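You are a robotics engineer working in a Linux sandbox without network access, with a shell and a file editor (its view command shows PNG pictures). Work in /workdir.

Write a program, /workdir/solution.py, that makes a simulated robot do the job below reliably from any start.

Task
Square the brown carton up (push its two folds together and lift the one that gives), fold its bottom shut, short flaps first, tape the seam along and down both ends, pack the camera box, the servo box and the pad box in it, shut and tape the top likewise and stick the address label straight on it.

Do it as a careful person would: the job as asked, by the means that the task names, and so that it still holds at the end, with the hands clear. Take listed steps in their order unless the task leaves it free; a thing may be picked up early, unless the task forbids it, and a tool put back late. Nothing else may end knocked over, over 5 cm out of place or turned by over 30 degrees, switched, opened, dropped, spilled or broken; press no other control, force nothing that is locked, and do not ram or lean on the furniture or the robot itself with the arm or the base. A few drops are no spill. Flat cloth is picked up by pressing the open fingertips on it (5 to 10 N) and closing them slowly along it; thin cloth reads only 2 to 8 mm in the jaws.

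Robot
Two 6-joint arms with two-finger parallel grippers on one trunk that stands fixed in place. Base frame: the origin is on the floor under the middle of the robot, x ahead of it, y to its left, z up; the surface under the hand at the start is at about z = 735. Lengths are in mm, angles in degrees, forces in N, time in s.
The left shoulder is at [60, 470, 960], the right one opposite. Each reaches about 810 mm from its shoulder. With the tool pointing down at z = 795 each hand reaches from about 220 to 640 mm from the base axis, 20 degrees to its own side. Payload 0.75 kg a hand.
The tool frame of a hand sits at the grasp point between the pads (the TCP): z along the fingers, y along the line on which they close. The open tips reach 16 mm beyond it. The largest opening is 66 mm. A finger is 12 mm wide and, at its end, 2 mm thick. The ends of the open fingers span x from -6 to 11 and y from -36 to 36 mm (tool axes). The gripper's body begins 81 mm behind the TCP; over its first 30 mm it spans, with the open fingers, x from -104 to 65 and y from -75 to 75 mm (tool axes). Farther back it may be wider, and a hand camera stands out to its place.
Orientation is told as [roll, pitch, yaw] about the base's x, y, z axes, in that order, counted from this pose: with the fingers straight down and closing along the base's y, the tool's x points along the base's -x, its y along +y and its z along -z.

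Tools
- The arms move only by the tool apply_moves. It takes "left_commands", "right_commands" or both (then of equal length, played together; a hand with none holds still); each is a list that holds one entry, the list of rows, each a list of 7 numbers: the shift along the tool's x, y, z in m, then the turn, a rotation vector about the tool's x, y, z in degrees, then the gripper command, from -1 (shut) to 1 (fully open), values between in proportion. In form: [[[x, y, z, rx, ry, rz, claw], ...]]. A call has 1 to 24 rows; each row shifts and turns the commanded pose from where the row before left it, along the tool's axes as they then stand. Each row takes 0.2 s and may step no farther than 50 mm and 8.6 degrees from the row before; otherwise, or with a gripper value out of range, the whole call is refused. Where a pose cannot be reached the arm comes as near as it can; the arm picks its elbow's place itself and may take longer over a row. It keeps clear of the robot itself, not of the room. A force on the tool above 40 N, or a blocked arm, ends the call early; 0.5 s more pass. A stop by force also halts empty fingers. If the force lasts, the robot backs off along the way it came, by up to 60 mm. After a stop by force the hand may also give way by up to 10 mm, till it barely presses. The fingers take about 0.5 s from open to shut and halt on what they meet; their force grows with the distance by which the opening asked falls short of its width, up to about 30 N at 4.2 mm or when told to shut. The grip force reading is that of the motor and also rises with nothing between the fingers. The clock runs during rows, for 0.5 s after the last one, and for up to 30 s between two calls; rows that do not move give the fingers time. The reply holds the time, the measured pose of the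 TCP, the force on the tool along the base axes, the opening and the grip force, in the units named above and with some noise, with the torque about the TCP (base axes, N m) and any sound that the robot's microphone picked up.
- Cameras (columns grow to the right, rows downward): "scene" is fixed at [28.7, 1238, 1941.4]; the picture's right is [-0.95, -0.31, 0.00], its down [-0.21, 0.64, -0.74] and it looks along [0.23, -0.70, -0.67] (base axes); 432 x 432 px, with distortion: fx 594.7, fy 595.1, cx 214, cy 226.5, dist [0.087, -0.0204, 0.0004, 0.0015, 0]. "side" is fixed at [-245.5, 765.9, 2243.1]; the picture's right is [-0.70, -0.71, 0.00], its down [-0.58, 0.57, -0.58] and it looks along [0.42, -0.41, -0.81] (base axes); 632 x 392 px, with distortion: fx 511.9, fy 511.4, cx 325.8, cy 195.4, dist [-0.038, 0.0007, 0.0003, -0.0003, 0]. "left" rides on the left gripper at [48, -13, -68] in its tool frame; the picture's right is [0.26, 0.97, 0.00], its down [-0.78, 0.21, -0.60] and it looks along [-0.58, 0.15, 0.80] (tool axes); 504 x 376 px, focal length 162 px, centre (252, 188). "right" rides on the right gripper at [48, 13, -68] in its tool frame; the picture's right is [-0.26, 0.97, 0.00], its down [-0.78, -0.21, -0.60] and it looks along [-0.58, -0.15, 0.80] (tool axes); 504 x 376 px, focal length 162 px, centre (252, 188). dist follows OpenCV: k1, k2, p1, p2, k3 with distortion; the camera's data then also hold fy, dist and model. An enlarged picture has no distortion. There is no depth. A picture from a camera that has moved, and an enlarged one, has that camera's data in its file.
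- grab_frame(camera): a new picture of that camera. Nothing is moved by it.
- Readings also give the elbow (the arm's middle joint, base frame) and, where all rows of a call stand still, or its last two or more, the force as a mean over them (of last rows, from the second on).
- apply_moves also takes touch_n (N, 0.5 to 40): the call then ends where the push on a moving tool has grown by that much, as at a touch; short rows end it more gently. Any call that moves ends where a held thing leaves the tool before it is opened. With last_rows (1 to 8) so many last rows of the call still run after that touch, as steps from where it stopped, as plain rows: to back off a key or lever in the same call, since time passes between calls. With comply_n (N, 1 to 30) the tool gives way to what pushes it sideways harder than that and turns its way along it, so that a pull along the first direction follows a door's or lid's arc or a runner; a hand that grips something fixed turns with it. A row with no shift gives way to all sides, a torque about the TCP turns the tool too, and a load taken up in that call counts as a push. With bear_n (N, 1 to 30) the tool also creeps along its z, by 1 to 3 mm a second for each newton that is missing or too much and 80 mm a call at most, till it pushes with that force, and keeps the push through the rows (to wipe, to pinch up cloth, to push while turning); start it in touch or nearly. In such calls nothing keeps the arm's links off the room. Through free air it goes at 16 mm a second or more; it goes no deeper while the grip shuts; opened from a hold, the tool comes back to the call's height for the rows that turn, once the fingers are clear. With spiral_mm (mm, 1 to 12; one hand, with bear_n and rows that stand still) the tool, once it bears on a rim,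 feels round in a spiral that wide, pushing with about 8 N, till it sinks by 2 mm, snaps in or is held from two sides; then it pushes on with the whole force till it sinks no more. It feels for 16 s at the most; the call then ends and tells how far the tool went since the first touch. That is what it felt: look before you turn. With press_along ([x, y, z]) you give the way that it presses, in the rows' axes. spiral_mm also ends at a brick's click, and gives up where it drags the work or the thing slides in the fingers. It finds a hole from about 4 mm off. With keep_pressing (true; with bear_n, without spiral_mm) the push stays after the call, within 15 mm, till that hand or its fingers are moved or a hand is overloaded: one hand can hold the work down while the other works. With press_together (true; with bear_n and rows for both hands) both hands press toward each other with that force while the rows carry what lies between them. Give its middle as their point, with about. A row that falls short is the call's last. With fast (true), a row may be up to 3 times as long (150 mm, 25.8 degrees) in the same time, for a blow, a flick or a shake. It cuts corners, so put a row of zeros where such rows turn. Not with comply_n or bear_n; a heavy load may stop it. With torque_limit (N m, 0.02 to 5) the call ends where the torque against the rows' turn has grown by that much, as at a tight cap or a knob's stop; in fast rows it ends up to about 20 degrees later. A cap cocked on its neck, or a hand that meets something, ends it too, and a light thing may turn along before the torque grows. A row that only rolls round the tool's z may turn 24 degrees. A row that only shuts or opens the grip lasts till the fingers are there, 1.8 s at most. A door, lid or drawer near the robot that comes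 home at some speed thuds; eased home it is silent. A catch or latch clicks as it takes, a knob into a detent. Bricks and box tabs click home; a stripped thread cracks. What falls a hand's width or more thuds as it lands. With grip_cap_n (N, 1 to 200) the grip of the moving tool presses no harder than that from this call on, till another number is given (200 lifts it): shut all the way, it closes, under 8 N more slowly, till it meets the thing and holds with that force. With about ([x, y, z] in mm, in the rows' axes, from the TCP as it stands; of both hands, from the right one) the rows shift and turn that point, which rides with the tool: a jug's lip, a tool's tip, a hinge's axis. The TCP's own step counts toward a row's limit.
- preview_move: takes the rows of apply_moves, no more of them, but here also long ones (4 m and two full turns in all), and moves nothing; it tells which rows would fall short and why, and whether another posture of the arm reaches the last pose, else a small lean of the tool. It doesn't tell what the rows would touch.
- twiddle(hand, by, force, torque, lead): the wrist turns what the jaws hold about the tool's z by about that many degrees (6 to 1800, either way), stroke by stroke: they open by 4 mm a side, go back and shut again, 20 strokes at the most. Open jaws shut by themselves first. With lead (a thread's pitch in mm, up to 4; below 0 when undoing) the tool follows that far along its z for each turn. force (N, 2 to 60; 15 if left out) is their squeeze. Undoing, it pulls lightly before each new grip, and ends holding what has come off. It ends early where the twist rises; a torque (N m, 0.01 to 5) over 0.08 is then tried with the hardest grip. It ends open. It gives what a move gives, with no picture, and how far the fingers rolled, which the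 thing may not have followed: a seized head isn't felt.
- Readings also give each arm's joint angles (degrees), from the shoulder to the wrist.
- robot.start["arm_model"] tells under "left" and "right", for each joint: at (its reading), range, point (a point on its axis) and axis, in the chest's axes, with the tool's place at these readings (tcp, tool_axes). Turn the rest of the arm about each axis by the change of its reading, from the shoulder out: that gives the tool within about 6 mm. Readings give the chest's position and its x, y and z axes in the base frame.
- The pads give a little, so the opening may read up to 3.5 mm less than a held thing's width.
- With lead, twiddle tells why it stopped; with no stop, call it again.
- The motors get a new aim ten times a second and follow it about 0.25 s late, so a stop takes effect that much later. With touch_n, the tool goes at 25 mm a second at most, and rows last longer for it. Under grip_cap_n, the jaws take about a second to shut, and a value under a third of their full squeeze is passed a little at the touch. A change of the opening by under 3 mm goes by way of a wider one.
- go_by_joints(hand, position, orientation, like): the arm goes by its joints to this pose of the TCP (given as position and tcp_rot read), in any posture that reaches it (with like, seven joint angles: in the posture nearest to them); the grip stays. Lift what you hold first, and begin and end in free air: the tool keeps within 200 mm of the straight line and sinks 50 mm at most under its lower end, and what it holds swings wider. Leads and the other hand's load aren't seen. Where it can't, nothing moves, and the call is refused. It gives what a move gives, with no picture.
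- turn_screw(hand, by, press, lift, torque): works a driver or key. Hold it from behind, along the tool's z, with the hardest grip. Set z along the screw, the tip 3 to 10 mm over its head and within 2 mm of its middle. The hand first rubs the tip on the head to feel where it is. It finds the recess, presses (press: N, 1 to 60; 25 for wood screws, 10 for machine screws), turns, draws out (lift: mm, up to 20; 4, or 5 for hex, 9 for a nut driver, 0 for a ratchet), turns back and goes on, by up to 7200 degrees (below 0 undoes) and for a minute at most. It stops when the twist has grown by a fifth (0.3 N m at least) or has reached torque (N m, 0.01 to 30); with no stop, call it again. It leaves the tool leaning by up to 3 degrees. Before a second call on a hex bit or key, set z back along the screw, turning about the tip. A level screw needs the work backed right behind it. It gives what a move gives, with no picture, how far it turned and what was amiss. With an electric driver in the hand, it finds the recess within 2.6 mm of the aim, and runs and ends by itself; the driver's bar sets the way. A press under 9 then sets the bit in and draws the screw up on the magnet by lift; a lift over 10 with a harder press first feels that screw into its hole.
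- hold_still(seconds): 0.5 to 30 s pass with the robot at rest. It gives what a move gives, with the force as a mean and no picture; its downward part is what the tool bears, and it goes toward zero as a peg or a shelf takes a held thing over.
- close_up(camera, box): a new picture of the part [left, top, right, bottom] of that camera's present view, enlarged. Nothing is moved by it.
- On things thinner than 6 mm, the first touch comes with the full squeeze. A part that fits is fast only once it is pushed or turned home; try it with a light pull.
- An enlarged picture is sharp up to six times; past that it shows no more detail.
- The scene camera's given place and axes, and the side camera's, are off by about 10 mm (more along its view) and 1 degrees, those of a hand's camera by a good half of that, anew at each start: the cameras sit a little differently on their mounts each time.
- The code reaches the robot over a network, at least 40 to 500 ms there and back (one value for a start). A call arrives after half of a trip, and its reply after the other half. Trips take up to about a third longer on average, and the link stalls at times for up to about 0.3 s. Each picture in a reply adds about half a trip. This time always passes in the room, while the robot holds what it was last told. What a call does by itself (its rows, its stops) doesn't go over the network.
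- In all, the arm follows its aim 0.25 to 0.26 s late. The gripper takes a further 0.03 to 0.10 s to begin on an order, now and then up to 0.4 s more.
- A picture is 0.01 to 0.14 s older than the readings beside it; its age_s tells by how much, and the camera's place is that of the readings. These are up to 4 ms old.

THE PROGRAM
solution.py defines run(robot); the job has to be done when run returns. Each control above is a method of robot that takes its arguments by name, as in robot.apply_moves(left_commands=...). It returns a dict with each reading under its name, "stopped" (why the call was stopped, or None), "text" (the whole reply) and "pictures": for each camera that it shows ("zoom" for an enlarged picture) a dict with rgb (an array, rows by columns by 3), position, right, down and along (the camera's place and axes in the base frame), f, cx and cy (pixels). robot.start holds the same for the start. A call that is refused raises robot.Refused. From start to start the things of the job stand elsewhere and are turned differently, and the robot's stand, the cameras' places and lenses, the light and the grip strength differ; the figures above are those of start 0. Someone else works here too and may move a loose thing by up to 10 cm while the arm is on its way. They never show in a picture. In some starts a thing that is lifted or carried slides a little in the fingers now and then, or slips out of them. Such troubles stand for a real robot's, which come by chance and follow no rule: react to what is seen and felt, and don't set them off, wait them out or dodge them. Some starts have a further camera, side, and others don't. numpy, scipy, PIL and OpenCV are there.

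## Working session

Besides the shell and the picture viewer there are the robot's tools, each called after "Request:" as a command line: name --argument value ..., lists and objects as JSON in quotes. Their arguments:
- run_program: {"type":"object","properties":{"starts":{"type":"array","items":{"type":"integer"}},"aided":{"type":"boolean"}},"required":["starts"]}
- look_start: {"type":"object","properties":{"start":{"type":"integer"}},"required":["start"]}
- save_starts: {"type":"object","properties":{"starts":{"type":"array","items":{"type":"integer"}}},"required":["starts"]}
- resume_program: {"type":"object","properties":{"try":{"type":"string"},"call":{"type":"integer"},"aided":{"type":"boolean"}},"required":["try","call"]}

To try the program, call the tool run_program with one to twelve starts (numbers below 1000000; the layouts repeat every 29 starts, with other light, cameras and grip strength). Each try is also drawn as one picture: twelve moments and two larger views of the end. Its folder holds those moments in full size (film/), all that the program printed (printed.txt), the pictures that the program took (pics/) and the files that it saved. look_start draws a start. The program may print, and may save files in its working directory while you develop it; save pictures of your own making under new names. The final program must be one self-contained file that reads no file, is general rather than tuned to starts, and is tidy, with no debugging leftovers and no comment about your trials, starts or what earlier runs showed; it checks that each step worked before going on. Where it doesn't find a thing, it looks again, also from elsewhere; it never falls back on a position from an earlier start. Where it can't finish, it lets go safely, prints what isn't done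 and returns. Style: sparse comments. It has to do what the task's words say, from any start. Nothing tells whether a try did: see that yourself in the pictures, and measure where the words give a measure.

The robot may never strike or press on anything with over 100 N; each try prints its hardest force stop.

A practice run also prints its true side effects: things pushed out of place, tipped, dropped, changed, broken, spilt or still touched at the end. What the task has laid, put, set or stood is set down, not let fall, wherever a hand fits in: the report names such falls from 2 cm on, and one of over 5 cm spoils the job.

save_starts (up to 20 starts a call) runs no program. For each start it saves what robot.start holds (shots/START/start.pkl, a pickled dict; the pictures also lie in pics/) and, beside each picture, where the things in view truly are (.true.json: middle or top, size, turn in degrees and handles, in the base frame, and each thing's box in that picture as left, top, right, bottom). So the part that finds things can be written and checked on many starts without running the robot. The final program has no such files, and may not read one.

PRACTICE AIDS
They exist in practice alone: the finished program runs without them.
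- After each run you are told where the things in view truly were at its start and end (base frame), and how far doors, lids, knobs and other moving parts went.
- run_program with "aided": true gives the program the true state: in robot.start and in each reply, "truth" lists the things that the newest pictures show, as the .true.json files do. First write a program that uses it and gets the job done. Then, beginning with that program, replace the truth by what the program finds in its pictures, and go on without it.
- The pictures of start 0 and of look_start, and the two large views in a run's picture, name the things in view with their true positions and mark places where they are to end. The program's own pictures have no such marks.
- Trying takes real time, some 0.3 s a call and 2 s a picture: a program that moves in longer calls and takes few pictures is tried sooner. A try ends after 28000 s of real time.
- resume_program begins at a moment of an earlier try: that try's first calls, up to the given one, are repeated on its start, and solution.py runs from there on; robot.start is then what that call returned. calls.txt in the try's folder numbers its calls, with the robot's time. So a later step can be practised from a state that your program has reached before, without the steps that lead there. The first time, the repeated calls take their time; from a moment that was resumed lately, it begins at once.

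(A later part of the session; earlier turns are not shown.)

Request:
run_program --starts '[24,25,26,27,28,29,30,35,37,38]' --aided false

```text
start 24: the program ran to its end; ended at 1072 s after 697 calls; force stops 0; side effects: none; picture: runs/118_start24/film.png
truly, at the start (base frame, mm): brown carton middle [428.0, 107.0, 737.0], turned -79.0 degrees; camera box middle [415.0, 295.0, 752.0], turned 17.0 degrees; brown carton inside top [384.0, 99.0, 813.0], turned -79.0 degrees; servo box middle [338.0, 406.0, 755.0], turned -172.0 degrees; pad box middle [465.0, 406.0, 751.0], turned -165.0 degrees; address label middle [487.0, -425.0, 810.0], turned -53.0 degrees; brown carton back bottom flap middle [370.0, -57.0, 746.0], turned to 0.0 degrees (shut 90.0, open 0.0); brown carton right bottom flap middle [380.0, -91.0, 739.0], turned to -0.0 degrees (shut 90.0, open 0.0); brown carton back wall middle [457.0, -40.0, 746.0], turned to 178.0 degrees (shut 90.0, open 0.0); brown carton front bottom flap middle [341.0, 90.0, 737.0], turned to 0.0 degrees (shut 90.0, open 0.0); red tape gun middle [465.0, -219.0, 764.0], turned 8.0 degrees; brown carton left bottom flap middle [338.0, 125.0, 743.0], turned to 0.0 degrees (shut 90.0, open 0.0); ball of twine middle [435.0, 570.0, 770.0], turned -90.0 degrees; brown carton back top flap middle [544.0, -23.0, 746.0], turned to 0.0 degrees (shut 90.0, open 0.0); brown carton right top flap middle [547.0, -58.0, 739.0], turned to -0.0 degrees (shut 90.0, open 0.0); brown carton left wall middle [421.0, 142.0, 743.0], turned to 2.0 degrees (shut 90.0, open 0.0)
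truly, at the end (base frame, mm): brown carton middle [340.0, -72.0, 787.0], turned 143.0 degrees; camera box middle [419.0, -20.0, 759.0], turned 53.0 degrees; servo box middle [343.0, -20.0, 761.0], turned -127.0 degrees; pad box middle [390.0, 40.0, 757.0], turned -127.0 degrees; address label middle [367.0, -33.0, 840.0], turned -127.0 degrees; label feeder middle [514.0, -405.0, 772.0], turned -53.0 degrees; red tape gun middle [472.0, -216.0, 764.0], turned 8.0 degrees; brown carton front top flap middle [364.0, -41.0, 838.0], turned to 90.2 degrees (shut 90.0, open 0.0); brown carton right top flap middle [328.0, 35.0, 834.0], turned to 89.9 degrees (shut 90.0, open 0.0); brown carton left top flap middle [444.0, -55.0, 834.0], turned to 89.9 degrees (shut 90.0, open 0.0); brown carton right wall middle [297.0, 58.0, 787.0], turned to 88.9 degrees (shut 90.0, open 0.0); brown carton back top flap middle [409.0, 22.0, 838.0], turned to 90.2 degrees (shut 90.0, open 0.0); brown carton left wall middle [475.0, -78.0, 787.0], turned to 88.9 degrees (shut 90.0, open 0.0); ball of twine middle [435.0, 570.0, 770.0], turned -90.0 degrees; brown carton back wall middle [432.0, 52.0, 787.0], turned to 91.1 degrees (shut 90.0, open 0.0); brown carton front bottom flap middle [364.0, -41.0, 737.0], turned to 90.0 degrees (shut 90.0, open 0.0)
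truly, parts that move: brown carton back bottom flap turns from 90 (shut) to 0 (open) degrees: 0 at the start, -1.9 to 90.3 on the way, 90 at the end; brown carton right bottom flap turns from 90 (shut) to 0 (open) degrees: -0 at the start, -0 to 142.9 on the way, 89.7 at the end; brown carton back wall turns from 90 (shut) to 0 (open) degrees: 178 at the start, 45 to 178 on the way, 91.1 at the end; brown carton front bottom flap turns from 90 (shut) to 0 (open) degrees: 0 at the start, 0 to 90.3 on the way, 90 at the end; brown carton left bottom flap turns from 90 (shut) to 0 (open) degrees: 0 at the start, 0 to 142.7 on the way, 89.7 at the end; brown carton back top flap turns from 90 (shut) to 0 (open) degrees: 0 at the start, -85.2 to 90.3 on the way, 90.2 at the end; brown carton right top flap turns from 90 (shut) to 0 (open) degrees: -0 at the start, -0 to 142.8 on the way, 89.9 at the end; brown carton left wall turns from 90 (shut) to 0 (open) degrees: 2 at the start, 2 to 135 on the way, 88.9 at the end
The carton is packed, taped and labelled.

start 25: the program ran to its end; ended at 1210 s after 693 calls; force stops 0; side effects: none; picture: runs/118_start25/film.png
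truly, at the start (base frame, mm): brown carton middle [483.0, 77.0, 737.0], turned -92.0 degrees; camera box middle [449.0, 270.0, 752.0], turned -31.0 degrees; brown carton inside top [439.0, 79.0, 813.0], turned -92.0 degrees; servo box middle [320.0, 224.0, 755.0], turned -89.0 degrees; pad box middle [553.0, 359.0, 751.0], turned 14.0 degrees; address label middle [383.0, -445.0, 810.0], turned -107.0 degrees; brown carton left bottom flap middle [400.0, 116.0, 743.0], turned to 0.0 degrees (shut 90.0, open 0.0); brown carton front bottom flap middle [395.0, 81.0, 737.0], turned to 0.0 degrees (shut 90.0, open 0.0); brown carton left wall middle [485.0, 112.0, 743.0], turned to 2.0 degrees (shut 90.0, open 0.0); brown carton back bottom flap middle [388.0, -69.0, 746.0], turned to 0.0 degrees (shut 90.0, open 0.0); brown carton left top flap middle [570.0, 108.0, 743.0], turned to 0.0 degrees (shut 90.0, open 0.0); brown carton front top flap middle [572.0, 73.0, 737.0], turned to 0.0 degrees (shut 90.0, open 0.0); brown carton back wall middle [477.0, -73.0, 746.0], turned to 178.0 degrees (shut 90.0, open 0.0); ball of twine middle [485.0, 520.0, 770.0], turned -90.0 degrees; brown carton back top flap middle [566.0, -77.0, 746.0], turned to 0.0 degrees (shut 90.0, open 0.0); red tape gun middle [504.0, -270.0, 764.0], turned -1.0 degrees
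truly, at the end (base frame, mm): brown carton middle [344.0, -83.0, 787.0], turned 142.0 degrees; camera box middle [422.0, -34.0, 759.0], turned 52.0 degrees; brown carton inside top [391.0, -23.0, 743.0], turned 142.0 degrees; servo box middle [345.0, -34.0, 761.0], turned -128.0 degrees; pad box middle [394.0, 28.0, 757.0], turned 53.0 degrees; address label middle [367.0, -43.0, 840.0], turned -128.0 degrees; label feeder middle [415.0, -455.0, 772.0], turned -107.0 degrees; brown carton front top flap middle [367.0, -53.0, 838.0], turned to 90.1 degrees (shut 90.0, open 0.0); brown carton left top flap middle [448.0, -68.0, 834.0], turned to 89.8 degrees (shut 90.0, open 0.0); red tape gun middle [509.0, -270.0, 764.0], turned -1.0 degrees; brown carton right top flap middle [332.0, 24.0, 834.0], turned to 89.8 degrees (shut 90.0, open 0.0); brown carton right wall middle [302.0, 47.0, 787.0], turned to 88.8 degrees (shut 90.0, open 0.0); ball of twine middle [485.0, 520.0, 770.0], turned -90.0 degrees; brown carton back top flap middle [413.0, 9.0, 838.0], turned to 90.1 degrees (shut 90.0, open 0.0); brown carton left wall middle [478.0, -91.0, 787.0], turned to 88.8 degrees (shut 90.0, open 0.0); brown carton back wall middle [436.0, 39.0, 787.0], turned to 91.2 degrees (shut 90.0, open 0.0)
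truly, parts that move: brown carton left bottom flap turns from 90 (shut) to 0 (open) degrees: 0 at the start, 0 to 142.5 on the way, 89.7 at the end; brown carton front bottom flap turns from 90 (shut) to 0 (open) degrees: 0 at the start, 0 to 90.3 on the way, 90 at the end; brown carton left wall turns from 90 (shut) to 0 (open) degrees: 2 at the start, 2 to 135 on the way, 88.8 at the end; brown carton back bottom flap turns from 90 (shut) to 0 (open) degrees: 0 at the start, -1.8 to 90.3 on the way, 90 at the end; brown carton left top flap turns from 90 (shut) to 0 (open) degrees: 0 at the start, 0 to 144.8 on the way, 89.8 at the end; brown carton front top flap turns from 90 (shut) to 0 (open) degrees: 0 at the start, -87.5 to 90.2 on the way, 90.1 at the end; brown carton back wall turns from 90 (shut) to 0 (open) degrees: 178 at the start, 45 to 178 on the way, 91.2 at the end; brown carton back top flap turns from 90 (shut) to 0 (open) degrees: 0 at the start, -83.5 to 90.3 on the way, 90.1 at the end
The carton is packed, taped and labelled.

start 26: the program ran to its end; ended at 944 s after 725 calls; force stops 1, the hardest at 40 N; side effects: none; picture: runs/118_start26/film.png
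truly, at the start (base frame, mm): brown carton middle [432.0, 189.0, 737.0], turned -79.0 degrees; camera box middle [442.0, 372.0, 752.0], turned -153.0 degrees; brown carton inside top [388.0, 180.0, 813.0], turned -79.0 degrees; servo box middle [333.0, 396.0, 755.0], turned 75.0 degrees; pad box middle [626.0, 356.0, 751.0], turned 101.0 degrees; address label middle [325.0, -361.0, 810.0], turned -96.0 degrees; brown carton back bottom flap middle [374.0, 24.0, 746.0], turned to 0.0 degrees (shut 90.0, open 0.0); brown carton right bottom flap middle [385.0, -9.0, 739.0], turned to -0.0 degrees (shut 90.0, open 0.0); brown carton back wall middle [461.0, 42.0, 746.0], turned to 178.0 degrees (shut 90.0, open 0.0); brown carton right wall middle [468.0, 7.0, 739.0], turned to 2.0 degrees (shut 90.0, open 0.0); brown carton front bottom flap middle [345.0, 171.0, 737.0], turned to 0.0 degrees (shut 90.0, open 0.0); brown carton left bottom flap middle [341.0, 206.0, 743.0], turned to 0.0 degrees (shut 90.0, open 0.0); brown carton left wall middle [425.0, 223.0, 743.0], turned to 2.0 degrees (shut 90.0, open 0.0); brown carton back top flap middle [548.0, 59.0, 746.0], turned to 0.0 degrees (shut 90.0, open 0.0); brown carton right top flap middle [551.0, 24.0, 739.0], turned to -0.0 degrees (shut 90.0, open 0.0); red tape gun middle [502.0, -172.0, 764.0], turned -15.0 degrees
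truly, at the end (base frame, mm): brown carton middle [338.0, -82.0, 787.0], turned 145.0 degrees; camera box middle [416.0, -34.0, 759.0], turned -127.0 degrees; brown carton inside top [383.0, -19.0, 743.0], turned 145.0 degrees; servo box middle [337.0, -33.0, 761.0], turned 55.0 degrees; pad box middle [383.0, 29.0, 757.0], turned -125.0 degrees; address label middle [325.0, -361.0, 810.0], turned -96.0 degrees; label feeder middle [358.0, -365.0, 772.0], turned -96.0 degrees; brown carton front top flap middle [360.0, -51.0, 838.0], turned to 90.2 degrees (shut 90.0, open 0.0); brown carton left top flap middle [442.0, -62.0, 834.0], turned to 90.0 degrees (shut 90.0, open 0.0); brown carton right top flap middle [322.0, 24.0, 834.0], turned to 90.0 degrees (shut 90.0, open 0.0); red tape gun middle [520.0, -204.0, 764.0], turned -15.0 degrees; brown carton left wall middle [474.0, -83.0, 787.0], turned to 89.5 degrees (shut 90.0, open 0.0); brown carton back top flap middle [404.0, 13.0, 838.0], turned to 90.3 degrees (shut 90.0, open 0.0); brown carton right wall middle [291.0, 46.0, 787.0], turned to 89.5 degrees (shut 90.0, open 0.0); brown carton back wall middle [426.0, 44.0, 787.0], turned to 90.5 degrees (shut 90.0, open 0.0); brown carton front bottom flap middle [360.0, -51.0, 737.0], turned to 90.0 degrees (shut 90.0, open 0.0)
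truly, parts that move: brown carton back bottom flap turns from 90 (shut) to 0 (open) degrees: 0 at the start, -0.8 to 90.3 on the way, 90 at the end; brown carton right bottom flap turns from 90 (shut) to 0 (open) degrees: -0 at the start, -0 to 142.9 on the way, 89.7 at the end; brown carton back wall turns from 90 (shut) to 0 (open) degrees: 178 at the start, 45 to 178 on the way, 90.5 at the end; brown carton right wall turns from 90 (shut) to 0 (open) degrees: 2 at the start, 2 to 135 on the way, 89.5 at the end; brown carton front bottom flap turns from 90 (shut) to 0 (open) degrees: 0 at the start, 0 to 90.3 on the way, 90 at the end; brown carton left bottom flap turns from 90 (shut) to 0 (open) degrees: 0 at the start, 0 to 142.8 on the way, 89.7 at the end; brown carton left wall turns from 90 (shut) to 0 (open) degrees: 2 at the start, 2 to 135 on the way, 89.5 at the end; brown carton back top flap turns from 90 (shut) to 0 (open) degrees: 0 at the start, -85.6 to 90.3 on the way, 90.3 at the end
Trying the step again, as the right hand is held back.
Trying the step again, as the right hand is held back.
Stopped, as the right hand is held back. Not done: stick the label on.

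start 27: the program ran to its end; ended at 1064 s after 780 calls; force stops 1, the hardest at 56 N; side effects: none; picture: runs/118_start27/film.png
truly, at the start (base frame, mm): brown carton middle [458.0, 99.0, 737.0], turned -96.0 degrees; camera box middle [501.0, 394.0, 752.0], turned 164.0 degrees; brown carton inside top [413.0, 104.0, 813.0], turned -96.0 degrees; servo box middle [507.0, 276.0, 755.0], turned -20.0 degrees; pad box middle [609.0, 302.0, 751.0], turned 21.0 degrees; address label middle [356.0, -446.0, 810.0], turned -113.0 degrees; brown carton back bottom flap middle [353.0, -40.0, 746.0], turned to 0.0 degrees (shut 90.0, open 0.0); brown carton right bottom flap middle [353.0, -76.0, 739.0], turned to -0.0 degrees (shut 90.0, open 0.0); brown carton back wall middle [442.0, -50.0, 746.0], turned to 178.0 degrees (shut 90.0, open 0.0); brown carton right wall middle [438.0, -85.0, 739.0], turned to 2.0 degrees (shut 90.0, open 0.0); brown carton back top flap middle [530.0, -59.0, 746.0], turned to 0.0 degrees (shut 90.0, open 0.0); brown carton front bottom flap middle [369.0, 109.0, 737.0], turned to 0.0 degrees (shut 90.0, open 0.0); brown carton left bottom flap middle [377.0, 143.0, 743.0], turned to 0.0 degrees (shut 90.0, open 0.0); red tape gun middle [478.0, -243.0, 764.0], turned -8.0 degrees; brown carton left wall middle [461.0, 134.0, 743.0], turned to 2.0 degrees (shut 90.0, open 0.0); brown carton front top flap middle [546.0, 90.0, 737.0], turned to 0.0 degrees (shut 90.0, open 0.0)
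truly, at the end (base frame, mm): brown carton middle [344.0, -65.0, 787.0], turned 143.0 degrees; camera box middle [419.0, -15.0, 758.0], turned -126.0 degrees; brown carton inside top [390.0, -4.0, 743.0], turned 143.0 degrees; servo box middle [344.0, -16.0, 761.0], turned 53.0 degrees; pad box middle [391.0, 48.0, 757.0], turned 54.0 degrees; address label middle [370.0, -26.0, 840.0], turned -126.0 degrees; label feeder middle [387.0, -458.0, 772.0], turned -113.0 degrees; red tape gun middle [488.0, -246.0, 764.0], turned -9.0 degrees; brown carton front top flap middle [367.0, -35.0, 838.0], turned to 90.2 degrees (shut 90.0, open 0.0); brown carton right top flap middle [331.0, 42.0, 834.0], turned to 89.9 degrees (shut 90.0, open 0.0); brown carton left top flap middle [447.0, -48.0, 834.0], turned to 89.9 degrees (shut 90.0, open 0.0); brown carton right wall middle [300.0, 64.0, 787.0], turned to 88.9 degrees (shut 90.0, open 0.0); brown carton back top flap middle [411.0, 28.0, 838.0], turned to 90.2 degrees (shut 90.0, open 0.0); ball of twine middle [492.0, 523.0, 770.0], turned -87.0 degrees; brown carton back wall middle [434.0, 59.0, 787.0], turned to 91.1 degrees (shut 90.0, open 0.0); brown carton left wall middle [478.0, -71.0, 787.0], turned to 88.9 degrees (shut 90.0, open 0.0)
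truly, parts that move: brown carton back bottom flap turns from 90 (shut) to 0 (open) degrees: 0 at the start, -0.9 to 90.3 on the way, 90 at the end; brown carton right bottom flap turns from 90 (shut) to 0 (open) degrees: -0 at the start, -0 to 143.4 on the way, 89.7 at the end; brown carton back wall turns from 90 (shut) to 0 (open) degrees: 178 at the start, 45 to 178 on the way, 91.1 at the end; brown carton right wall turns from 90 (shut) to 0 (open) degrees: 2 at the start, 2 to 135 on the way, 88.9 at the end; brown carton back top flap turns from 90 (shut) to 0 (open) degrees: 0 at the start, -82.5 to 90.3 on the way, 90.2 at the end; brown carton front bottom flap turns from 90 (shut) to 0 (open) degrees: 0 at the start, 0 to 90.3 on the way, 90 at the end; brown carton left bottom flap turns from 90 (shut) to 0 (open) degrees: 0 at the start, 0 to 142.8 on the way, 89.7 at the end; brown carton left wall turns from 90 (shut) to 0 (open) degrees: 2 at the start, 2 to 135 on the way, 88.9 at the end
Trying the step again, as the right hand is held back.
Trying the step again, as the label has stayed on its feeder.
The carton is packed, taped and labelled.

start 28: the program ran to its end; ended at 1188 s after 723 calls; force stops 0; side effects: none; picture: runs/118_start28/film.png
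truly, at the start (base frame, mm): brown carton middle [416.0, 181.0, 737.0], turned -78.0 degrees; camera box middle [359.0, 497.0, 752.0], turned -23.0 degrees; brown carton inside top [373.0, 172.0, 813.0], turned -78.0 degrees; servo box middle [454.0, 374.0, 755.0], turned 174.0 degrees; pad box middle [564.0, 395.0, 751.0], turned -55.0 degrees; address label middle [368.0, -349.0, 810.0], turned -126.0 degrees; brown carton back bottom flap middle [361.0, 16.0, 746.0], turned to 0.0 degrees (shut 90.0, open 0.0); brown carton back wall middle [448.0, 34.0, 746.0], turned to 178.0 degrees (shut 90.0, open 0.0); brown carton front bottom flap middle [329.0, 162.0, 737.0], turned to 0.0 degrees (shut 90.0, open 0.0); red tape gun middle [415.0, -151.0, 764.0], turned 0.0 degrees; ball of twine middle [435.0, 620.0, 770.0], turned -90.0 degrees; brown carton left bottom flap middle [326.0, 197.0, 743.0], turned to 0.0 degrees (shut 90.0, open 0.0); brown carton left top flap middle [492.0, 233.0, 743.0], turned to 0.0 degrees (shut 90.0, open 0.0); brown carton left wall middle [409.0, 215.0, 743.0], turned to 2.0 degrees (shut 90.0, open 0.0); brown carton back top flap middle [534.0, 53.0, 746.0], turned to 0.0 degrees (shut 90.0, open 0.0); brown carton front top flap middle [503.0, 199.0, 737.0], turned to 0.0 degrees (shut 90.0, open 0.0)
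truly, at the end (base frame, mm): brown carton middle [336.0, -58.0, 787.0], turned 143.0 degrees; camera box middle [413.0, -7.0, 759.0], turned -126.0 degrees; brown carton inside top [382.0, 3.0, 743.0], turned 143.0 degrees; servo box middle [337.0, -9.0, 761.0], turned -126.0 degrees; pad box middle [383.0, 55.0, 757.0], turned -126.0 degrees; address label middle [364.0, -16.0, 840.0], turned -127.0 degrees; label feeder middle [395.0, -368.0, 772.0], turned -126.0 degrees; red tape gun middle [408.0, -191.0, 764.0], turned -11.0 degrees; brown carton right top flap middle [322.0, 49.0, 834.0], turned to 89.9 degrees (shut 90.0, open 0.0); brown carton back top flap middle [402.0, 36.0, 838.0], turned to 90.2 degrees (shut 90.0, open 0.0); brown carton right wall middle [291.0, 71.0, 787.0], turned to 88.6 degrees (shut 90.0, open 0.0); brown carton front top flap middle [359.0, -28.0, 838.0], turned to 90.3 degrees (shut 90.0, open 0.0); brown carton left top flap middle [439.0, -40.0, 834.0], turned to 89.9 degrees (shut 90.0, open 0.0); brown carton back wall middle [425.0, 67.0, 787.0], turned to 91.4 degrees (shut 90.0, open 0.0); brown carton left wall middle [470.0, -62.0, 787.0], turned to 88.6 degrees (shut 90.0, open 0.0); ball of twine middle [435.0, 620.0, 770.0], turned -90.0 degrees
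truly, parts that move: brown carton back bottom flap turns from 90 (shut) to 0 (open) degrees: 0 at the start, -1.9 to 90.3 on the way, 90 at the end; brown carton back wall turns from 90 (shut) to 0 (open) degrees: 178 at the start, 45 to 178 on the way, 91.4 at the end; brown carton front bottom flap turns from 90 (shut) to 0 (open) degrees: 0 at the start, 0 to 90.3 on the way, 90 at the end; brown carton left bottom flap turns from 90 (shut) to 0 (open) degrees: 0 at the start, 0 to 143 on the way, 89.7 at the end; brown carton left top flap turns from 90 (shut) to 0 (open) degrees: 0 at the start, 0 to 144.4 on the way, 89.9 at the end; brown carton left wall turns from 90 (shut) to 0 (open) degrees: 2 at the start, 2 to 135 on the way, 88.6 at the end; brown carton back top flap turns from 90 (shut) to 0 (open) degrees: 0 at the start, -84 to 90.3 on the way, 90.2 at the end; brown carton front top flap turns from 90 (shut) to 0 (open) degrees: 0 at the start, -86.6 to 90.3 on the way, 90.3 at the end
The carton is packed, taped and labelled.

start 29: the program ran to its end; ended at 1026 s after 729 calls; force stops 0; side effects: none; picture: runs/118_start29/film.png
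truly, at the start (base frame, mm): brown carton middle [361.0, 96.0, 737.0], turned -94.0 degrees; camera box middle [612.0, 236.0, 752.0], turned 89.0 degrees; brown carton inside top [317.0, 99.0, 813.0], turned -94.0 degrees; servo box middle [523.0, 282.0, 755.0], turned -104.0 degrees; pad box middle [439.0, 391.0, 751.0], turned 6.0 degrees; address label middle [498.0, -450.0, 810.0], turned -99.0 degrees; brown carton left top flap middle [449.0, 124.0, 743.0], turned to 0.0 degrees (shut 90.0, open 0.0); brown carton left wall middle [364.0, 131.0, 743.0], turned to 2.0 degrees (shut 90.0, open 0.0); ball of twine middle [435.0, 520.0, 770.0], turned -90.0 degrees; brown carton back bottom flap middle [261.0, -47.0, 746.0], turned to 0.0 degrees (shut 90.0, open 0.0); brown carton front top flap middle [450.0, 89.0, 737.0], turned to 0.0 degrees (shut 90.0, open 0.0); brown carton back wall middle [350.0, -54.0, 746.0], turned to 178.0 degrees (shut 90.0, open 0.0); brown carton left bottom flap middle [279.0, 137.0, 743.0], turned to 0.0 degrees (shut 90.0, open 0.0); brown carton back top flap middle [438.0, -60.0, 746.0], turned to 0.0 degrees (shut 90.0, open 0.0); brown carton front bottom flap middle [273.0, 103.0, 737.0], turned to 0.0 degrees (shut 90.0, open 0.0); red tape gun middle [433.0, -275.0, 764.0], turned -5.0 degrees
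truly, at the end (base frame, mm): brown carton middle [337.0, -78.0, 787.0], turned 142.0 degrees; camera box middle [421.0, -30.0, 759.0], turned 51.0 degrees; brown carton inside top [384.0, -17.0, 743.0], turned 142.0 degrees; servo box middle [340.0, -30.0, 761.0], turned -127.0 degrees; pad box middle [388.0, 32.0, 757.0], turned 53.0 degrees; address label middle [365.0, -42.0, 840.0], turned -128.0 degrees; red tape gun middle [436.0, -272.0, 764.0], turned -6.0 degrees; brown carton front top flap middle [361.0, -48.0, 838.0], turned to 90.2 degrees (shut 90.0, open 0.0); brown carton right top flap middle [326.0, 29.0, 834.0], turned to 89.9 degrees (shut 90.0, open 0.0); brown carton left top flap middle [442.0, -62.0, 834.0], turned to 89.9 degrees (shut 90.0, open 0.0); ball of twine middle [438.0, 518.0, 770.0], turned -85.0 degrees; brown carton right wall middle [296.0, 52.0, 787.0], turned to 89.4 degrees (shut 90.0, open 0.0); label feeder middle [531.0, -455.0, 772.0], turned -99.0 degrees; brown carton back top flap middle [407.0, 14.0, 838.0], turned to 90.2 degrees (shut 90.0, open 0.0); brown carton left wall middle [472.0, -85.0, 787.0], turned to 89.4 degrees (shut 90.0, open 0.0); brown carton back wall middle [431.0, 44.0, 787.0], turned to 90.6 degrees (shut 90.0, open 0.0)
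truly, parts that move: brown carton left top flap turns from 90 (shut) to 0 (open) degrees: 0 at the start, 0 to 138.9 on the way, 89.9 at the end; brown carton left wall turns from 90 (shut) to 0 (open) degrees: 2 at the start, 2 to 135 on the way, 89.4 at the end; brown carton back bottom flap turns from 90 (shut) to 0 (open) degrees: 0 at the start, -1.8 to 90.3 on the way, 90 at the end; brown carton front top flap turns from 90 (shut) to 0 (open) degrees: 0 at the start, -87.5 to 90.3 on the way, 90.2 at the end; brown carton back wall turns from 90 (shut) to 0 (open) degrees: 178 at the start, 45 to 178 on the way, 90.6 at the end; brown carton left bottom flap turns from 90 (shut) to 0 (open) degrees: 0 at the start, 0 to 143 on the way, 89.7 at the end; brown carton back top flap turns from 90 (shut) to 0 (open) degrees: 0 at the start, -86 to 90.3 on the way, 90.2 at the end; brown carton front bottom flap turns from 90 (shut) to 0 (open) degrees: 0 at the start, 0 to 90.3 on the way, 90 at the end
Trying the step again, as stopped in row 2 (right hand): the held thing left the tool; the commanded pose is now the measured one.
The carton is packed, taped and labelled.

start 30: the program ran to its end; ended at 1092 s after 732 calls; force stops 0; side effects: none; picture: runs/118_start30/film.png
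truly, at the start (base frame, mm): camera box middle [352.0, 493.0, 752.0], turned 26.0 degrees; brown carton inside top [370.0, 210.0, 813.0], turned -110.0 degrees; servo box middle [380.0, 396.0, 755.0], turned 8.0 degrees; pad box middle [489.0, 375.0, 751.0], turned -33.0 degrees; address label middle [415.0, -287.0, 810.0], turned -89.0 degrees; brown carton back bottom flap middle [277.0, 85.0, 746.0], turned to 0.0 degrees (shut 90.0, open 0.0); brown carton back wall middle [360.0, 54.0, 746.0], turned to 178.0 degrees (shut 90.0, open 0.0); brown carton back top flap middle [444.0, 24.0, 746.0], turned to 0.0 degrees (shut 90.0, open 0.0); brown carton left bottom flap middle [344.0, 257.0, 743.0], turned to 0.0 degrees (shut 90.0, open 0.0); brown carton front bottom flap middle [329.0, 226.0, 737.0], turned to 0.0 degrees (shut 90.0, open 0.0); brown carton left wall middle [424.0, 228.0, 743.0], turned to 2.0 degrees (shut 90.0, open 0.0); brown carton front top flap middle [495.0, 164.0, 737.0], turned to 0.0 degrees (shut 90.0, open 0.0); ball of twine middle [435.0, 670.0, 770.0], turned -90.0 degrees; brown carton left top flap middle [504.0, 199.0, 743.0], turned to 0.0 degrees (shut 90.0, open 0.0); red tape gun middle [511.0, -131.0, 764.0], turned 5.0 degrees; label feeder middle [448.0, -287.0, 772.0], turned -89.0 degrees
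truly, at the end (base frame, mm): brown carton middle [331.0, -62.0, 787.0], turned 143.0 degrees; camera box middle [408.0, -11.0, 759.0], turned 54.0 degrees; brown carton inside top [376.0, -1.0, 743.0], turned 143.0 degrees; servo box middle [333.0, -14.0, 761.0], turned 53.0 degrees; pad box middle [378.0, 50.0, 757.0], turned -126.0 degrees; address label middle [356.0, -22.0, 840.0], turned -125.0 degrees; label feeder middle [448.0, -287.0, 772.0], turned -89.0 degrees; brown carton right top flap middle [316.0, 44.0, 834.0], turned to 89.9 degrees (shut 90.0, open 0.0); brown carton front top flap middle [353.0, -32.0, 838.0], turned to 90.2 degrees (shut 90.0, open 0.0); brown carton back top flap middle [397.0, 32.0, 838.0], turned to 90.2 degrees (shut 90.0, open 0.0); brown carton right wall middle [285.0, 67.0, 787.0], turned to 89.0 degrees (shut 90.0, open 0.0); brown carton left top flap middle [434.0, -44.0, 834.0], turned to 89.9 degrees (shut 90.0, open 0.0); brown carton back wall middle [420.0, 63.0, 787.0], turned to 91.0 degrees (shut 90.0, open 0.0); brown carton left wall middle [465.0, -66.0, 787.0], turned to 89.0 degrees (shut 90.0, open 0.0); red tape gun middle [535.0, -149.0, 764.0], turned -4.0 degrees; brown carton front bottom flap middle [353.0, -32.0, 737.0], turned to 90.0 degrees (shut 90.0, open 0.0)
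truly, parts that move: brown carton back bottom flap turns from 90 (shut) to 0 (open) degrees: 0 at the start, -1.8 to 90.3 on the way, 90 at the end; brown carton back wall turns from 90 (shut) to 0 (open) degrees: 178 at the start, 45 to 178 on the way, 91 at the end; brown carton back top flap turns from 90 (shut) to 0 (open) degrees: 0 at the start, -81.8 to 90.3 on the way, 90.2 at the end; brown carton left bottom flap turns from 90 (shut) to 0 (open) degrees: 0 at the start, 0 to 143 on the way, 89.7 at the end; brown carton front bottom flap turns from 90 (shut) to 0 (open) degrees: 0 at the start, 0 to 90.3 on the way, 90 at the end; brown carton left wall turns from 90 (shut) to 0 (open) degrees: 2 at the start, 2 to 135 on the way, 89 at the end; brown carton front top flap turns from 90 (shut) to 0 (open) degrees: 0 at the start, -85.3 to 90.3 on the way, 90.2 at the end; brown carton left top flap turns from 90 (shut) to 0 (open) degrees: 0 at the start, 0 to 144.3 on the way, 89.9 at the end
The carton is packed, taped and labelled.

start 35: the program ran to its end; ended at 1381 s after 909 calls; force stops 0; side effects: none; picture: runs/118_start35/film.png
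truly, at the start (base frame, mm): brown carton middle [535.0, 175.0, 737.0], turned -90.0 degrees; camera box middle [591.0, 466.0, 752.0], turned -102.0 degrees; brown carton inside top [490.0, 175.0, 813.0], turned -90.0 degrees; servo box middle [380.0, 458.0, 755.0], turned 71.0 degrees; pad box middle [717.0, 330.0, 751.0], turned 27.0 degrees; address label middle [503.0, -335.0, 810.0], turned -90.0 degrees; brown carton back bottom flap middle [446.0, 25.0, 746.0], turned to 0.0 degrees (shut 90.0, open 0.0); brown carton right bottom flap middle [450.0, -10.0, 739.0], turned to -0.0 degrees (shut 90.0, open 0.0); brown carton left bottom flap middle [450.0, 210.0, 743.0], turned to 0.0 degrees (shut 90.0, open 0.0); brown carton front bottom flap middle [446.0, 175.0, 737.0], turned to 0.0 degrees (shut 90.0, open 0.0); brown carton back wall middle [535.0, 25.0, 746.0], turned to 178.0 degrees (shut 90.0, open 0.0); brown carton right wall middle [535.0, -10.0, 739.0], turned to 2.0 degrees (shut 90.0, open 0.0); brown carton left wall middle [535.0, 210.0, 743.0], turned to 2.0 degrees (shut 90.0, open 0.0); red tape gun middle [544.0, -186.0, 764.0], turned 2.0 degrees; brown carton back top flap middle [624.0, 25.0, 746.0], turned to 0.0 degrees (shut 90.0, open 0.0)
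truly, at the end (base frame, mm): brown carton middle [355.0, -95.0, 861.0], turned -42.0 degrees; camera box middle [591.0, 466.0, 752.0], turned -102.0 degrees; brown carton inside top [406.0, -37.0, 906.0], turned -42.0 degrees; servo box middle [380.0, 458.0, 755.0], turned 71.0 degrees; pad box middle [618.0, 350.0, 751.0], turned 27.0 degrees; address label middle [503.0, -335.0, 810.0], turned -90.0 degrees; brown carton front bottom flap middle [375.0, -73.0, 936.0], turned to 50.4 degrees (shut 90.0, open 0.0); brown carton right bottom flap middle [463.0, -87.0, 909.0], turned to 88.1 degrees (shut 90.0, open 0.0); brown carton right wall middle [492.0, -113.0, 861.0], turned to 88.6 degrees (shut 90.0, open 0.0); brown carton left wall middle [324.0, 36.0, 861.0], turned to 88.6 degrees (shut 90.0, open 0.0); brown carton left bottom flap middle [352.0, 10.0, 910.0], turned to 88.1 degrees (shut 90.0, open 0.0); label feeder middle [536.0, -335.0, 772.0], turned -90.0 degrees; brown carton back bottom flap middle [440.0, -5.0, 936.0], turned to 51.9 degrees (shut 90.0, open 0.0); brown carton front top flap middle [356.0, -94.0, 773.0], turned to 1.8 degrees (shut 90.0, open 0.0); brown carton right top flap middle [491.0, -113.0, 777.0], turned to -0.0 degrees (shut 90.0, open 0.0); brown carton back wall middle [460.0, 18.0, 861.0], turned to 91.4 degrees (shut 90.0, open 0.0)
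truly, parts that move: brown carton back bottom flap turns from 90 (shut) to 0 (open) degrees: 0 at the start, -1.5 to 90.3 on the way, 51.9 at the end; brown carton right bottom flap turns from 90 (shut) to 0 (open) degrees: -0 at the start, -0 to 144.1 on the way, 88.1 at the end; brown carton left bottom flap turns from 90 (shut) to 0 (open) degrees: 0 at the start, 0 to 143.1 on the way, 88.1 at the end; brown carton front bottom flap turns from 90 (shut) to 0 (open) degrees: 0 at the start, 0 to 88.2 on the way, 50.4 at the end; brown carton back wall turns from 90 (shut) to 0 (open) degrees: 178 at the start, 45 to 178 on the way, 91.4 at the end; brown carton right wall turns from 90 (shut) to 0 (open) degrees: 2 at the start, 2 to 135 on the way, 88.6 at the end; brown carton left wall turns from 90 (shut) to 0 (open) degrees: 2 at the start, 2 to 135 on the way, 88.6 at the end; brown carton back top flap turns from 90 (shut) to 0 (open) degrees: 0 at the start, -0.9 to 1.2 on the way, -0.2 at the end
Trying the step again, as the gun does not stay firm in the fingers.
Trying the step again, as the gun does not stay firm in the fingers.
Stopped, as the gun does not stay firm in the fingers. Not done: tape the bottom; turn it upright; line it up; open the top; pack the camera box; pack the servo box; pack the pad box; fold the short top flaps; fold the long top flaps; tape the top; stick the label on.

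start 37: the program ran to its end; ended at 1303 s after 718 calls; force stops 0; side effects: none; picture: runs/118_start37/film.png
truly, at the start (base frame, mm): camera box middle [631.0, 278.0, 752.0], turned 85.0 degrees; brown carton inside top [415.0, 143.0, 813.0], turned -71.0 degrees; servo box middle [480.0, 388.0, 755.0], turned 170.0 degrees; pad box middle [737.0, 291.0, 751.0], turned -172.0 degrees; address label middle [492.0, -415.0, 810.0], turned -77.0 degrees; brown carton back bottom flap middle [422.0, -13.0, 746.0], turned to 0.0 degrees (shut 90.0, open 0.0); brown carton right bottom flap middle [437.0, -45.0, 739.0], turned to -0.0 degrees (shut 90.0, open 0.0); brown carton left bottom flap middle [366.0, 163.0, 743.0], turned to 0.0 degrees (shut 90.0, open 0.0); brown carton left wall middle [446.0, 191.0, 743.0], turned to 2.0 degrees (shut 90.0, open 0.0); brown carton front bottom flap middle [374.0, 129.0, 737.0], turned to 0.0 degrees (shut 90.0, open 0.0); brown carton back wall middle [506.0, 16.0, 746.0], turned to 178.0 degrees (shut 90.0, open 0.0); brown carton right wall middle [518.0, -17.0, 739.0], turned to 2.0 degrees (shut 90.0, open 0.0); brown carton left top flap middle [526.0, 219.0, 743.0], turned to 0.0 degrees (shut 90.0, open 0.0); brown carton front top flap middle [542.0, 187.0, 737.0], turned to 0.0 degrees (shut 90.0, open 0.0); brown carton back top flap middle [590.0, 45.0, 746.0], turned to 0.0 degrees (shut 90.0, open 0.0); red tape gun middle [533.0, -232.0, 764.0], turned -8.0 degrees
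truly, at the end (base frame, mm): brown carton middle [367.0, -83.0, 787.0], turned 138.0 degrees; camera box middle [453.0, -42.0, 759.0], turned 46.0 degrees; brown carton inside top [418.0, -26.0, 743.0], turned 138.0 degrees; servo box middle [370.0, -33.0, 761.0], turned -132.0 degrees; pad box middle [425.0, 22.0, 757.0], turned -131.0 degrees; address label middle [400.0, -47.0, 840.0], turned -131.0 degrees; brown carton front top flap middle [393.0, -55.0, 838.0], turned to 90.2 degrees (shut 90.0, open 0.0); label feeder middle [524.0, -407.0, 772.0], turned -77.0 degrees; brown carton left top flap middle [473.0, -74.0, 834.0], turned to 89.9 degrees (shut 90.0, open 0.0); brown carton right top flap middle [363.0, 24.0, 834.0], turned to 89.9 degrees (shut 90.0, open 0.0); brown carton right wall middle [334.0, 49.0, 787.0], turned to 89.3 degrees (shut 90.0, open 0.0); brown carton left wall middle [501.0, -99.0, 787.0], turned to 89.3 degrees (shut 90.0, open 0.0); red tape gun middle [545.0, -232.0, 764.0], turned -9.0 degrees; brown carton back top flap middle [443.0, 4.0, 838.0], turned to 90.2 degrees (shut 90.0, open 0.0); brown carton back wall middle [468.0, 33.0, 787.0], turned to 90.7 degrees (shut 90.0, open 0.0); brown carton front bottom flap middle [393.0, -55.0, 737.0], turned to 90.0 degrees (shut 90.0, open 0.0)
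truly, parts that move: brown carton back bottom flap turns from 90 (shut) to 0 (open) degrees: 0 at the start, -0.6 to 90.3 on the way, 90 at the end; brown carton right bottom flap turns from 90 (shut) to 0 (open) degrees: -0 at the start, -0 to 143.5 on the way, 89.7 at the end; brown carton left bottom flap turns from 90 (shut) to 0 (open) degrees: 0 at the start, 0 to 143.1 on the way, 89.7 at the end; brown carton left wall turns from 90 (shut) to 0 (open) degrees: 2 at the start, 2 to 135 on the way, 89.3 at the end; brown carton front bottom flap turns from 90 (shut) to 0 (open) degrees: 0 at the start, 0 to 90.3 on the way, 90 at the end; brown carton back wall turns from 90 (shut) to 0 (open) degrees: 178 at the start, 45 to 178 on the way, 90.7 at the end; brown carton right wall turns from 90 (shut) to 0 (open) degrees: 2 at the start, 2 to 135 on the way, 89.3 at the end; brown carton left top flap turns from 90 (shut) to 0 (open) degrees: 0 at the start, 0 to 138.8 on the way, 89.9 at the end
The carton is packed, taped and labelled.

start 38: the program ran to its end; ended at 181 s after 135 calls; force stops 0; side effects: pk gun is still touched; picture: runs/118_start38/film.png
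truly, at the start (base frame, mm): brown carton middle [501.0, 212.0, 737.0], turned -89.0 degrees; camera box middle [471.0, 402.0, 752.0], turned -40.0 degrees; brown carton inside top [457.0, 212.0, 813.0], turned -89.0 degrees; servo box middle [471.0, 515.0, 755.0], turned -68.0 degrees; pad box middle [687.0, 331.0, 751.0], turned 162.0 degrees; address label middle [452.0, -326.0, 810.0], turned -78.0 degrees; brown carton back bottom flap middle [415.0, 61.0, 746.0], turned to 0.0 degrees (shut 90.0, open 0.0); brown carton left bottom flap middle [416.0, 246.0, 743.0], turned to 0.0 degrees (shut 90.0, open 0.0); brown carton front bottom flap middle [412.0, 211.0, 737.0], turned to 0.0 degrees (shut 90.0, open 0.0); brown carton left wall middle [501.0, 247.0, 743.0], turned to 2.0 degrees (shut 90.0, open 0.0); brown carton back wall middle [503.0, 62.0, 746.0], turned to 178.0 degrees (shut 90.0, open 0.0); red tape gun middle [523.0, -133.0, 764.0], turned -10.0 degrees; brown carton left top flap middle [586.0, 249.0, 743.0], turned to 0.0 degrees (shut 90.0, open 0.0); brown carton back top flap middle [592.0, 64.0, 746.0], turned to 0.0 degrees (shut 90.0, open 0.0); brown carton front top flap middle [590.0, 214.0, 737.0], turned to 0.0 degrees (shut 90.0, open 0.0)
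truly, at the end (base frame, mm): brown carton middle [501.0, 212.0, 737.0], turned -89.0 degrees; camera box middle [471.0, 402.0, 752.0], turned -40.0 degrees; brown carton inside top [457.0, 212.0, 813.0], turned -89.0 degrees; servo box middle [471.0, 515.0, 755.0], turned -68.0 degrees; pad box middle [687.0, 331.0, 751.0], turned 162.0 degrees; address label middle [452.0, -326.0, 810.0], turned -78.0 degrees; red tape gun middle [610.0, -413.0, 916.0], turned -2.0 degrees; label feeder middle [484.0, -320.0, 772.0], turned -78.0 degrees; brown carton left bottom flap middle [416.0, 246.0, 743.0], turned to 0.0 degrees (shut 90.0, open 0.0); box file middle [895.0, -430.0, 915.0], turned -90.0 degrees; brown carton front bottom flap middle [412.0, 211.0, 737.0], turned to 0.0 degrees (shut 90.0, open 0.0); brown carton left wall middle [501.0, 247.0, 743.0], turned to 2.0 degrees (shut 90.0, open 0.0); brown carton back bottom flap middle [415.0, 61.0, 746.0], turned to 0.0 degrees (shut 90.0, open 0.0); second hole punch lever middle [885.0, -223.0, 793.0], turned to -0.0 degrees (shut 0.0, open 16.0); brown carton left top flap middle [586.0, 249.0, 743.0], turned to 0.0 degrees (shut 90.0, open 0.0); brown carton front top flap middle [590.0, 214.0, 737.0], turned to 0.0 degrees (shut 90.0, open 0.0)
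truly, parts that move: brown carton back bottom flap turns from 90 (shut) to 0 (open) degrees: 0 at the start, 0 to 0 on the way, 0 at the end; brown carton left bottom flap turns from 90 (shut) to 0 (open) degrees: 0 at the start, 0 to 0 on the way, 0 at the end; brown carton front bottom flap turns from 90 (shut) to 0 (open) degrees: 0 at the start, 0 to 0 on the way, 0 at the end; brown carton left wall turns from 90 (shut) to 0 (open) degrees: 2 at the start, 2 to 2 on the way, 2 at the end; brown carton back wall turns from 90 (shut) to 0 (open) degrees: 178 at the start, 178 to 178 on the way, 178 at the end; brown carton left top flap turns from 90 (shut) to 0 (open) degrees: 0 at the start, 0 to 0 on the way, 0 at the end; brown carton back top flap turns from 90 (shut) to 0 (open) degrees: 0 at the start, 0 to 0 on the way, 0 at the end; brown carton front top flap turns from 90 (shut) to 0 (open) degrees: 0 at the start, 0 to 0 on the way, 0 at the end
Trying the step again, as the right hand cannot reach [ 577. -435.  916.].
Trying the step again, as the right hand is not free.
Stopped, as the right hand is not free. Not done: make room for the carton; lay the carton ready; square the carton; stand it bottom up; fold the short bottom flaps; move it beside the gun; fold the long bottom flaps; tape the bottom; turn it upright; line it up; open the top; pack the camera box; pack the servo box; pack the pad box; fold the short top flaps; fold the long top flaps; tape the top; stick the label on.
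```

```bash
cd /workdir; sed -n '/def take_label/,/def steps/p' dev/src/f_job.py; sed -n '/^def peeling/,/^def laying(/p' dev/src/d_poses.py; sed -n '/def swing/,/def /p;/def travel/,/def swing/p' dev/src/c_motion.py | head -70; tail -32 runs/118_start38/calls.txt | cut -c1-120; tail -45 runs/118_start26/calls.txt | cut -c1-150; ls runs/118_start26/film
```

```text
    def take_label(self):
        """Peels the label off its feeder by its free edge."""
        hold, lean = plan_peel(self.find('label'), self.carton)
        label = self.come_near('label', lambda label: peeling(label, hold, lean) + laying(self.carton, hold))
        _, before, pinch, *away = peeling(label, hold, lean)
        self.go(before)
        self.trim(RIGHT)
        self.go(pinch, speed=40)
        self.jaws(RIGHT, 0)
        self.go(*away[:2], speed=40)
        self.held[RIGHT] = 'label', hold
        self.go(away[2])
        self.swing(RIGHT, follow(self.arms[RIGHT].q, waypoints([away[2], laying(self.carton, hold)[0]]))[-1])
        if self.spot('label', self.look(label.at(), 150, [RIGHT]), label):
            self.forget_load(RIGHT)
            raise Trouble('the label has stayed on its feeder')

    def lay_label(self):
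        """Lays the label down, the far edge first, and pins it while the fingers come away from its glue."""
        rim, pin = self.carton, (LABEL_SEAT[0] + 34, LABEL_SEAT[1] + 8)
        way = laying(rim, self.held[RIGHT][1])
        self.forget_load(RIGHT)
        self.go(way[1])
        self.go(*way[2:6], speed=30)
        self.approach(dabbing(rim, pin[0] + 20, 40, 60), dabbing(rim, *pin, 0))
        self.go(dabbing(rim, *pin, 14), speed=100)
        self.go(dabbing(rim, *pin, 2), dabbing(rim, *pin, -1, 13), speed=40)
        self.go(*way[6:-1], speed=30)
        self.go(way[-1], speed=80)
        self.go(dabbing(rim, *pin, 14), dabbing(rim, pin[0] + 20, 40, 60), speed=80)
        self.rest()

    def label_on(self, rim):
        """The label's place along and across the carton's top and its skew; None if it is not there."""
        top, views = rim.raised(CARD), self.look(rim.at(), 170)
        fits = [fit(views, lambda x: put(LABEL, top.shifted(*x)), LABEL_LOOK, (along, LABEL_SEAT[1], 0), (15, 10, 8),
                    (24, 12, 6, 3)) for along in LABEL_SEAT[0] + vec(0, -30, 30)]
        x, support = max(fits, key=lambda f: f[1].sum())
        return x if support.max() > .45 else None

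    def stick_label(self):
        rim = self.locate(SHUT)
        if self.label_on(rim) is None:
            self.take_label()
            self.lay_label()
            rim = self.locate(SHUT)
        place = self.label_on(rim)
        if place is not None:
            spots = [place[:2] + (along, across) for along in (42, 21, 0, -21, -42) for across in (0, 27, -27)]
            self.approach(dabbing(rim, *spots[0], 70), *[dabbing(rim, *spot, 0) for spot in spots[2::6]])
            self.dab(rim, *spots)
            self.go(self.arms[LEFT].goal.moved(15 * EZ), dabbing(rim, 30, 60, 80))
            self.rest(LEFT)
            place = self.label_on(self.locate(SHUT))
        if place is None or abs(place[2]) > 6:
            raise Trouble('the label does not lie straight on the top')

    def dab(self, rim, *spots):
        """Presses each spot, and stays on the last."""
        stroke = (12, 0), (2, 0), (-1, 8), (-1, 8), (2, 0), (12, 0)
        legs = [dabbing(rim, *spot, *at) for spot, at in product(spots, stroke)]
        self.go(self.arms[LEFT].goal.moved(12 * EZ), *legs[:-2], speed=50)

    def steps(self):
def peeling(label, hold, lean):
    places = (-62, 70, lean, 26), (-62, 0, lean), (-40, 0, lean), (-56, 12, lean), (-58, 60, lean), (-45, 130, lean)
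    return [label_pinch(label, hold, *at) for at in places]


def laying(rim, hold):
    def swing(self, hand, *stops):
        """Moves by the joints through postures, smoothly enough for a load."""
        track = [self.arms[hand].q]
        for q in stops:
            poses = [forward(hand, track[-1] + t * (q - track[-1])) for t in np.linspace(0, 1, 9)]
            rows = 8 * max(a.strides(b, 40, 7.5) for a, b in zip(poses, poses[1:]))
            track += between(track[-1], q, min(10, np.abs(q - track[-1]).max() / (rows + 1) + .01))
        self.send({hand: [(q, self.arms[hand].jaw, ZERO) for q in track[1:]]})

    def jump(self, hand, q):
    def travel(self, hand, goal, gap):
        """Moves the empty hand to a posture, by a detour where the direct way passes too near to things."""
        arm, other = self.arms[hand], self.arms[OTHER[hand]].goal
        start, other_hand = arm.q, placed(GRIPPER, other.R, other.p)

        def room(joints):
            points = np.vstack([hand_points(forward(hand, q).opened(arm.jaw)) for q in joints])
            return min(gap(points).min(), distance(other_hand, points).min() - 15, points[:, 2].min() - TABLE)

        routes = [[goal]] + [[q - vec(out, lift, 0, 0, 0, 0) for q in (start, goal)] + [goal] for lift, out in DETOURS]
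        wanted, rated = min(30, .8 * room([start, goal]) - 2), []
        for route in routes:
            rated.append((room([q for a, b in zip([start] + route, route) for q in between(a, b, 4)]), route))
            if rated[-1][0] >= wanted:
                break
        for stop in max(rated, key=lambda r: r[0])[1]:
            there = np.abs(stop - arm.q).max() < .5
            for stride in 100, 360, 40:
                there = there or all(self.jump(hand, q) for q in between(arm.q, stop, stride))
            if not there:
                self.swing(hand, stop)

    def trim(self, *hands):
        """Lets the next moves make up for what the free hands now lack of their goals."""
        for hand in hands:
            self.arms[hand].trim += .9 * (self.arms[hand].q - self.joints(hand))

    def jaws(self, hand, opening, **options):
        arm = self.arms[hand]
        self.send({hand: [(arm.q, opening, arm.push)] * 4}, **options)
        return self.opening(hand)

    def wait(self, seconds):
        self.call('hold_still', seconds=seconds)

    def view(self, hand):
        picture = self.call('grab_frame', camera=hand)['pictures'][hand]
        return View(self.rig, hand, picture, self.read_joints(hand))

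    def look(self, point, radius, hands=SIDE):
        """Views from the hands, and of the place from each fixed camera that has it in its picture."""
        views = [self.view(hand) for hand in hands]
        for wide in self.fixed:
            wide.place(np.zeros(6))
            pixel, depth = wide.project(point)
            low, high = (np.clip(pixel + k * radius * wide.focal / depth, 0, wide.size) for k in (-1, 1))
            if (high - low).min() > 30:
                zoom = self.call('close_up', camera=wide.camera, box=[int(v) for v in (*low, *high)])
                views.append(View(self.rig, wide.camera, zoom['pictures']['zoom']))
        return views


103 142.8 s apply_moves
104 144.7 s apply_moves
105 146.2 s apply_moves
106 148.8 s apply_moves
107 150.5 s apply_moves
108 150.8 s grab_frame
109 151.1 s close_up
110 151.5 s close_up
111 153.4 s apply_moves
112 155.2 s go_by_joints
113 157.0 s go_by_joints
114 157.3 s grab_frame
115 157.6 s close_up
116 158.0 s close_up
117 159.7 s apply_moves
118 161.2 s apply_moves
119 162.9 s apply_moves
120 165.1 s apply_moves
121 167.6 s apply_moves
122 167.9 s grab_frame
123 169.9 s apply_moves
124 172.0 s go_by_joints
125 172.3 s grab_frame
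126 172.8 s grab_frame
127 174.8 s apply_moves
128 176.0 s go_by_joints
129 176.2 s grab_frame
130 176.8 s grab_frame
131 178.8 s apply_moves
132 179.9 s go_by_joints
133 180.2 s grab_frame
134 180.7 s grab_frame
678 906.4 s go_by_joints
679 906.4 s grab_frame
680 906.5 s close_up
681 906.6 s close_up
682 907.5 s apply_moves
683 909.0 s apply_moves
684 910.0 s go_by_joints
685 911.6 s apply_moves
686 912.6 s go_by_joints
687 915.0 s go_by_joints
688 917.4 s go_by_joints
689 918.4 s go_by_joints
690 920.0 s apply_moves
691 920.0 s grab_frame
692 920.1 s grab_frame
693 920.2 s close_up
694 920.3 s close_up
695 921.2 s grab_frame
696 921.3 s grab_frame
697 921.4 s close_up
698 921.5 s close_up
699 921.7 s grab_frame
700 921.8 s grab_frame
701 921.9 s close_up
702 922.0 s close_up
703 922.1 s grab_frame
704 922.2 s close_up
705 922.4 s close_up
706 924.0 s apply_moves
707 925.1 s go_by_joints
708 927.4 s go_by_joints
709 929.7 s go_by_joints
710 930.7 s go_by_joints
711 930.8 s grab_frame
712 930.9 s close_up
713 931.0 s close_up
714 931.8 s apply_moves
715 933.4 s apply_moves
716 934.3 s go_by_joints
717 935.7 s apply_moves
718 936.7 s go_by_joints
719 939.1 s go_by_joints
720 941.5 s go_by_joints
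721 942.5 s go_by_joints
722 944.1 s apply_moves
00_0s.png
01_34s.png
02_68s.png
03_109s.png
04_152s.png
05_216s.png
06_339s.png
07_467s.png
08_611s.png
09_724s.png
10_850s.png
11_944s.png
```

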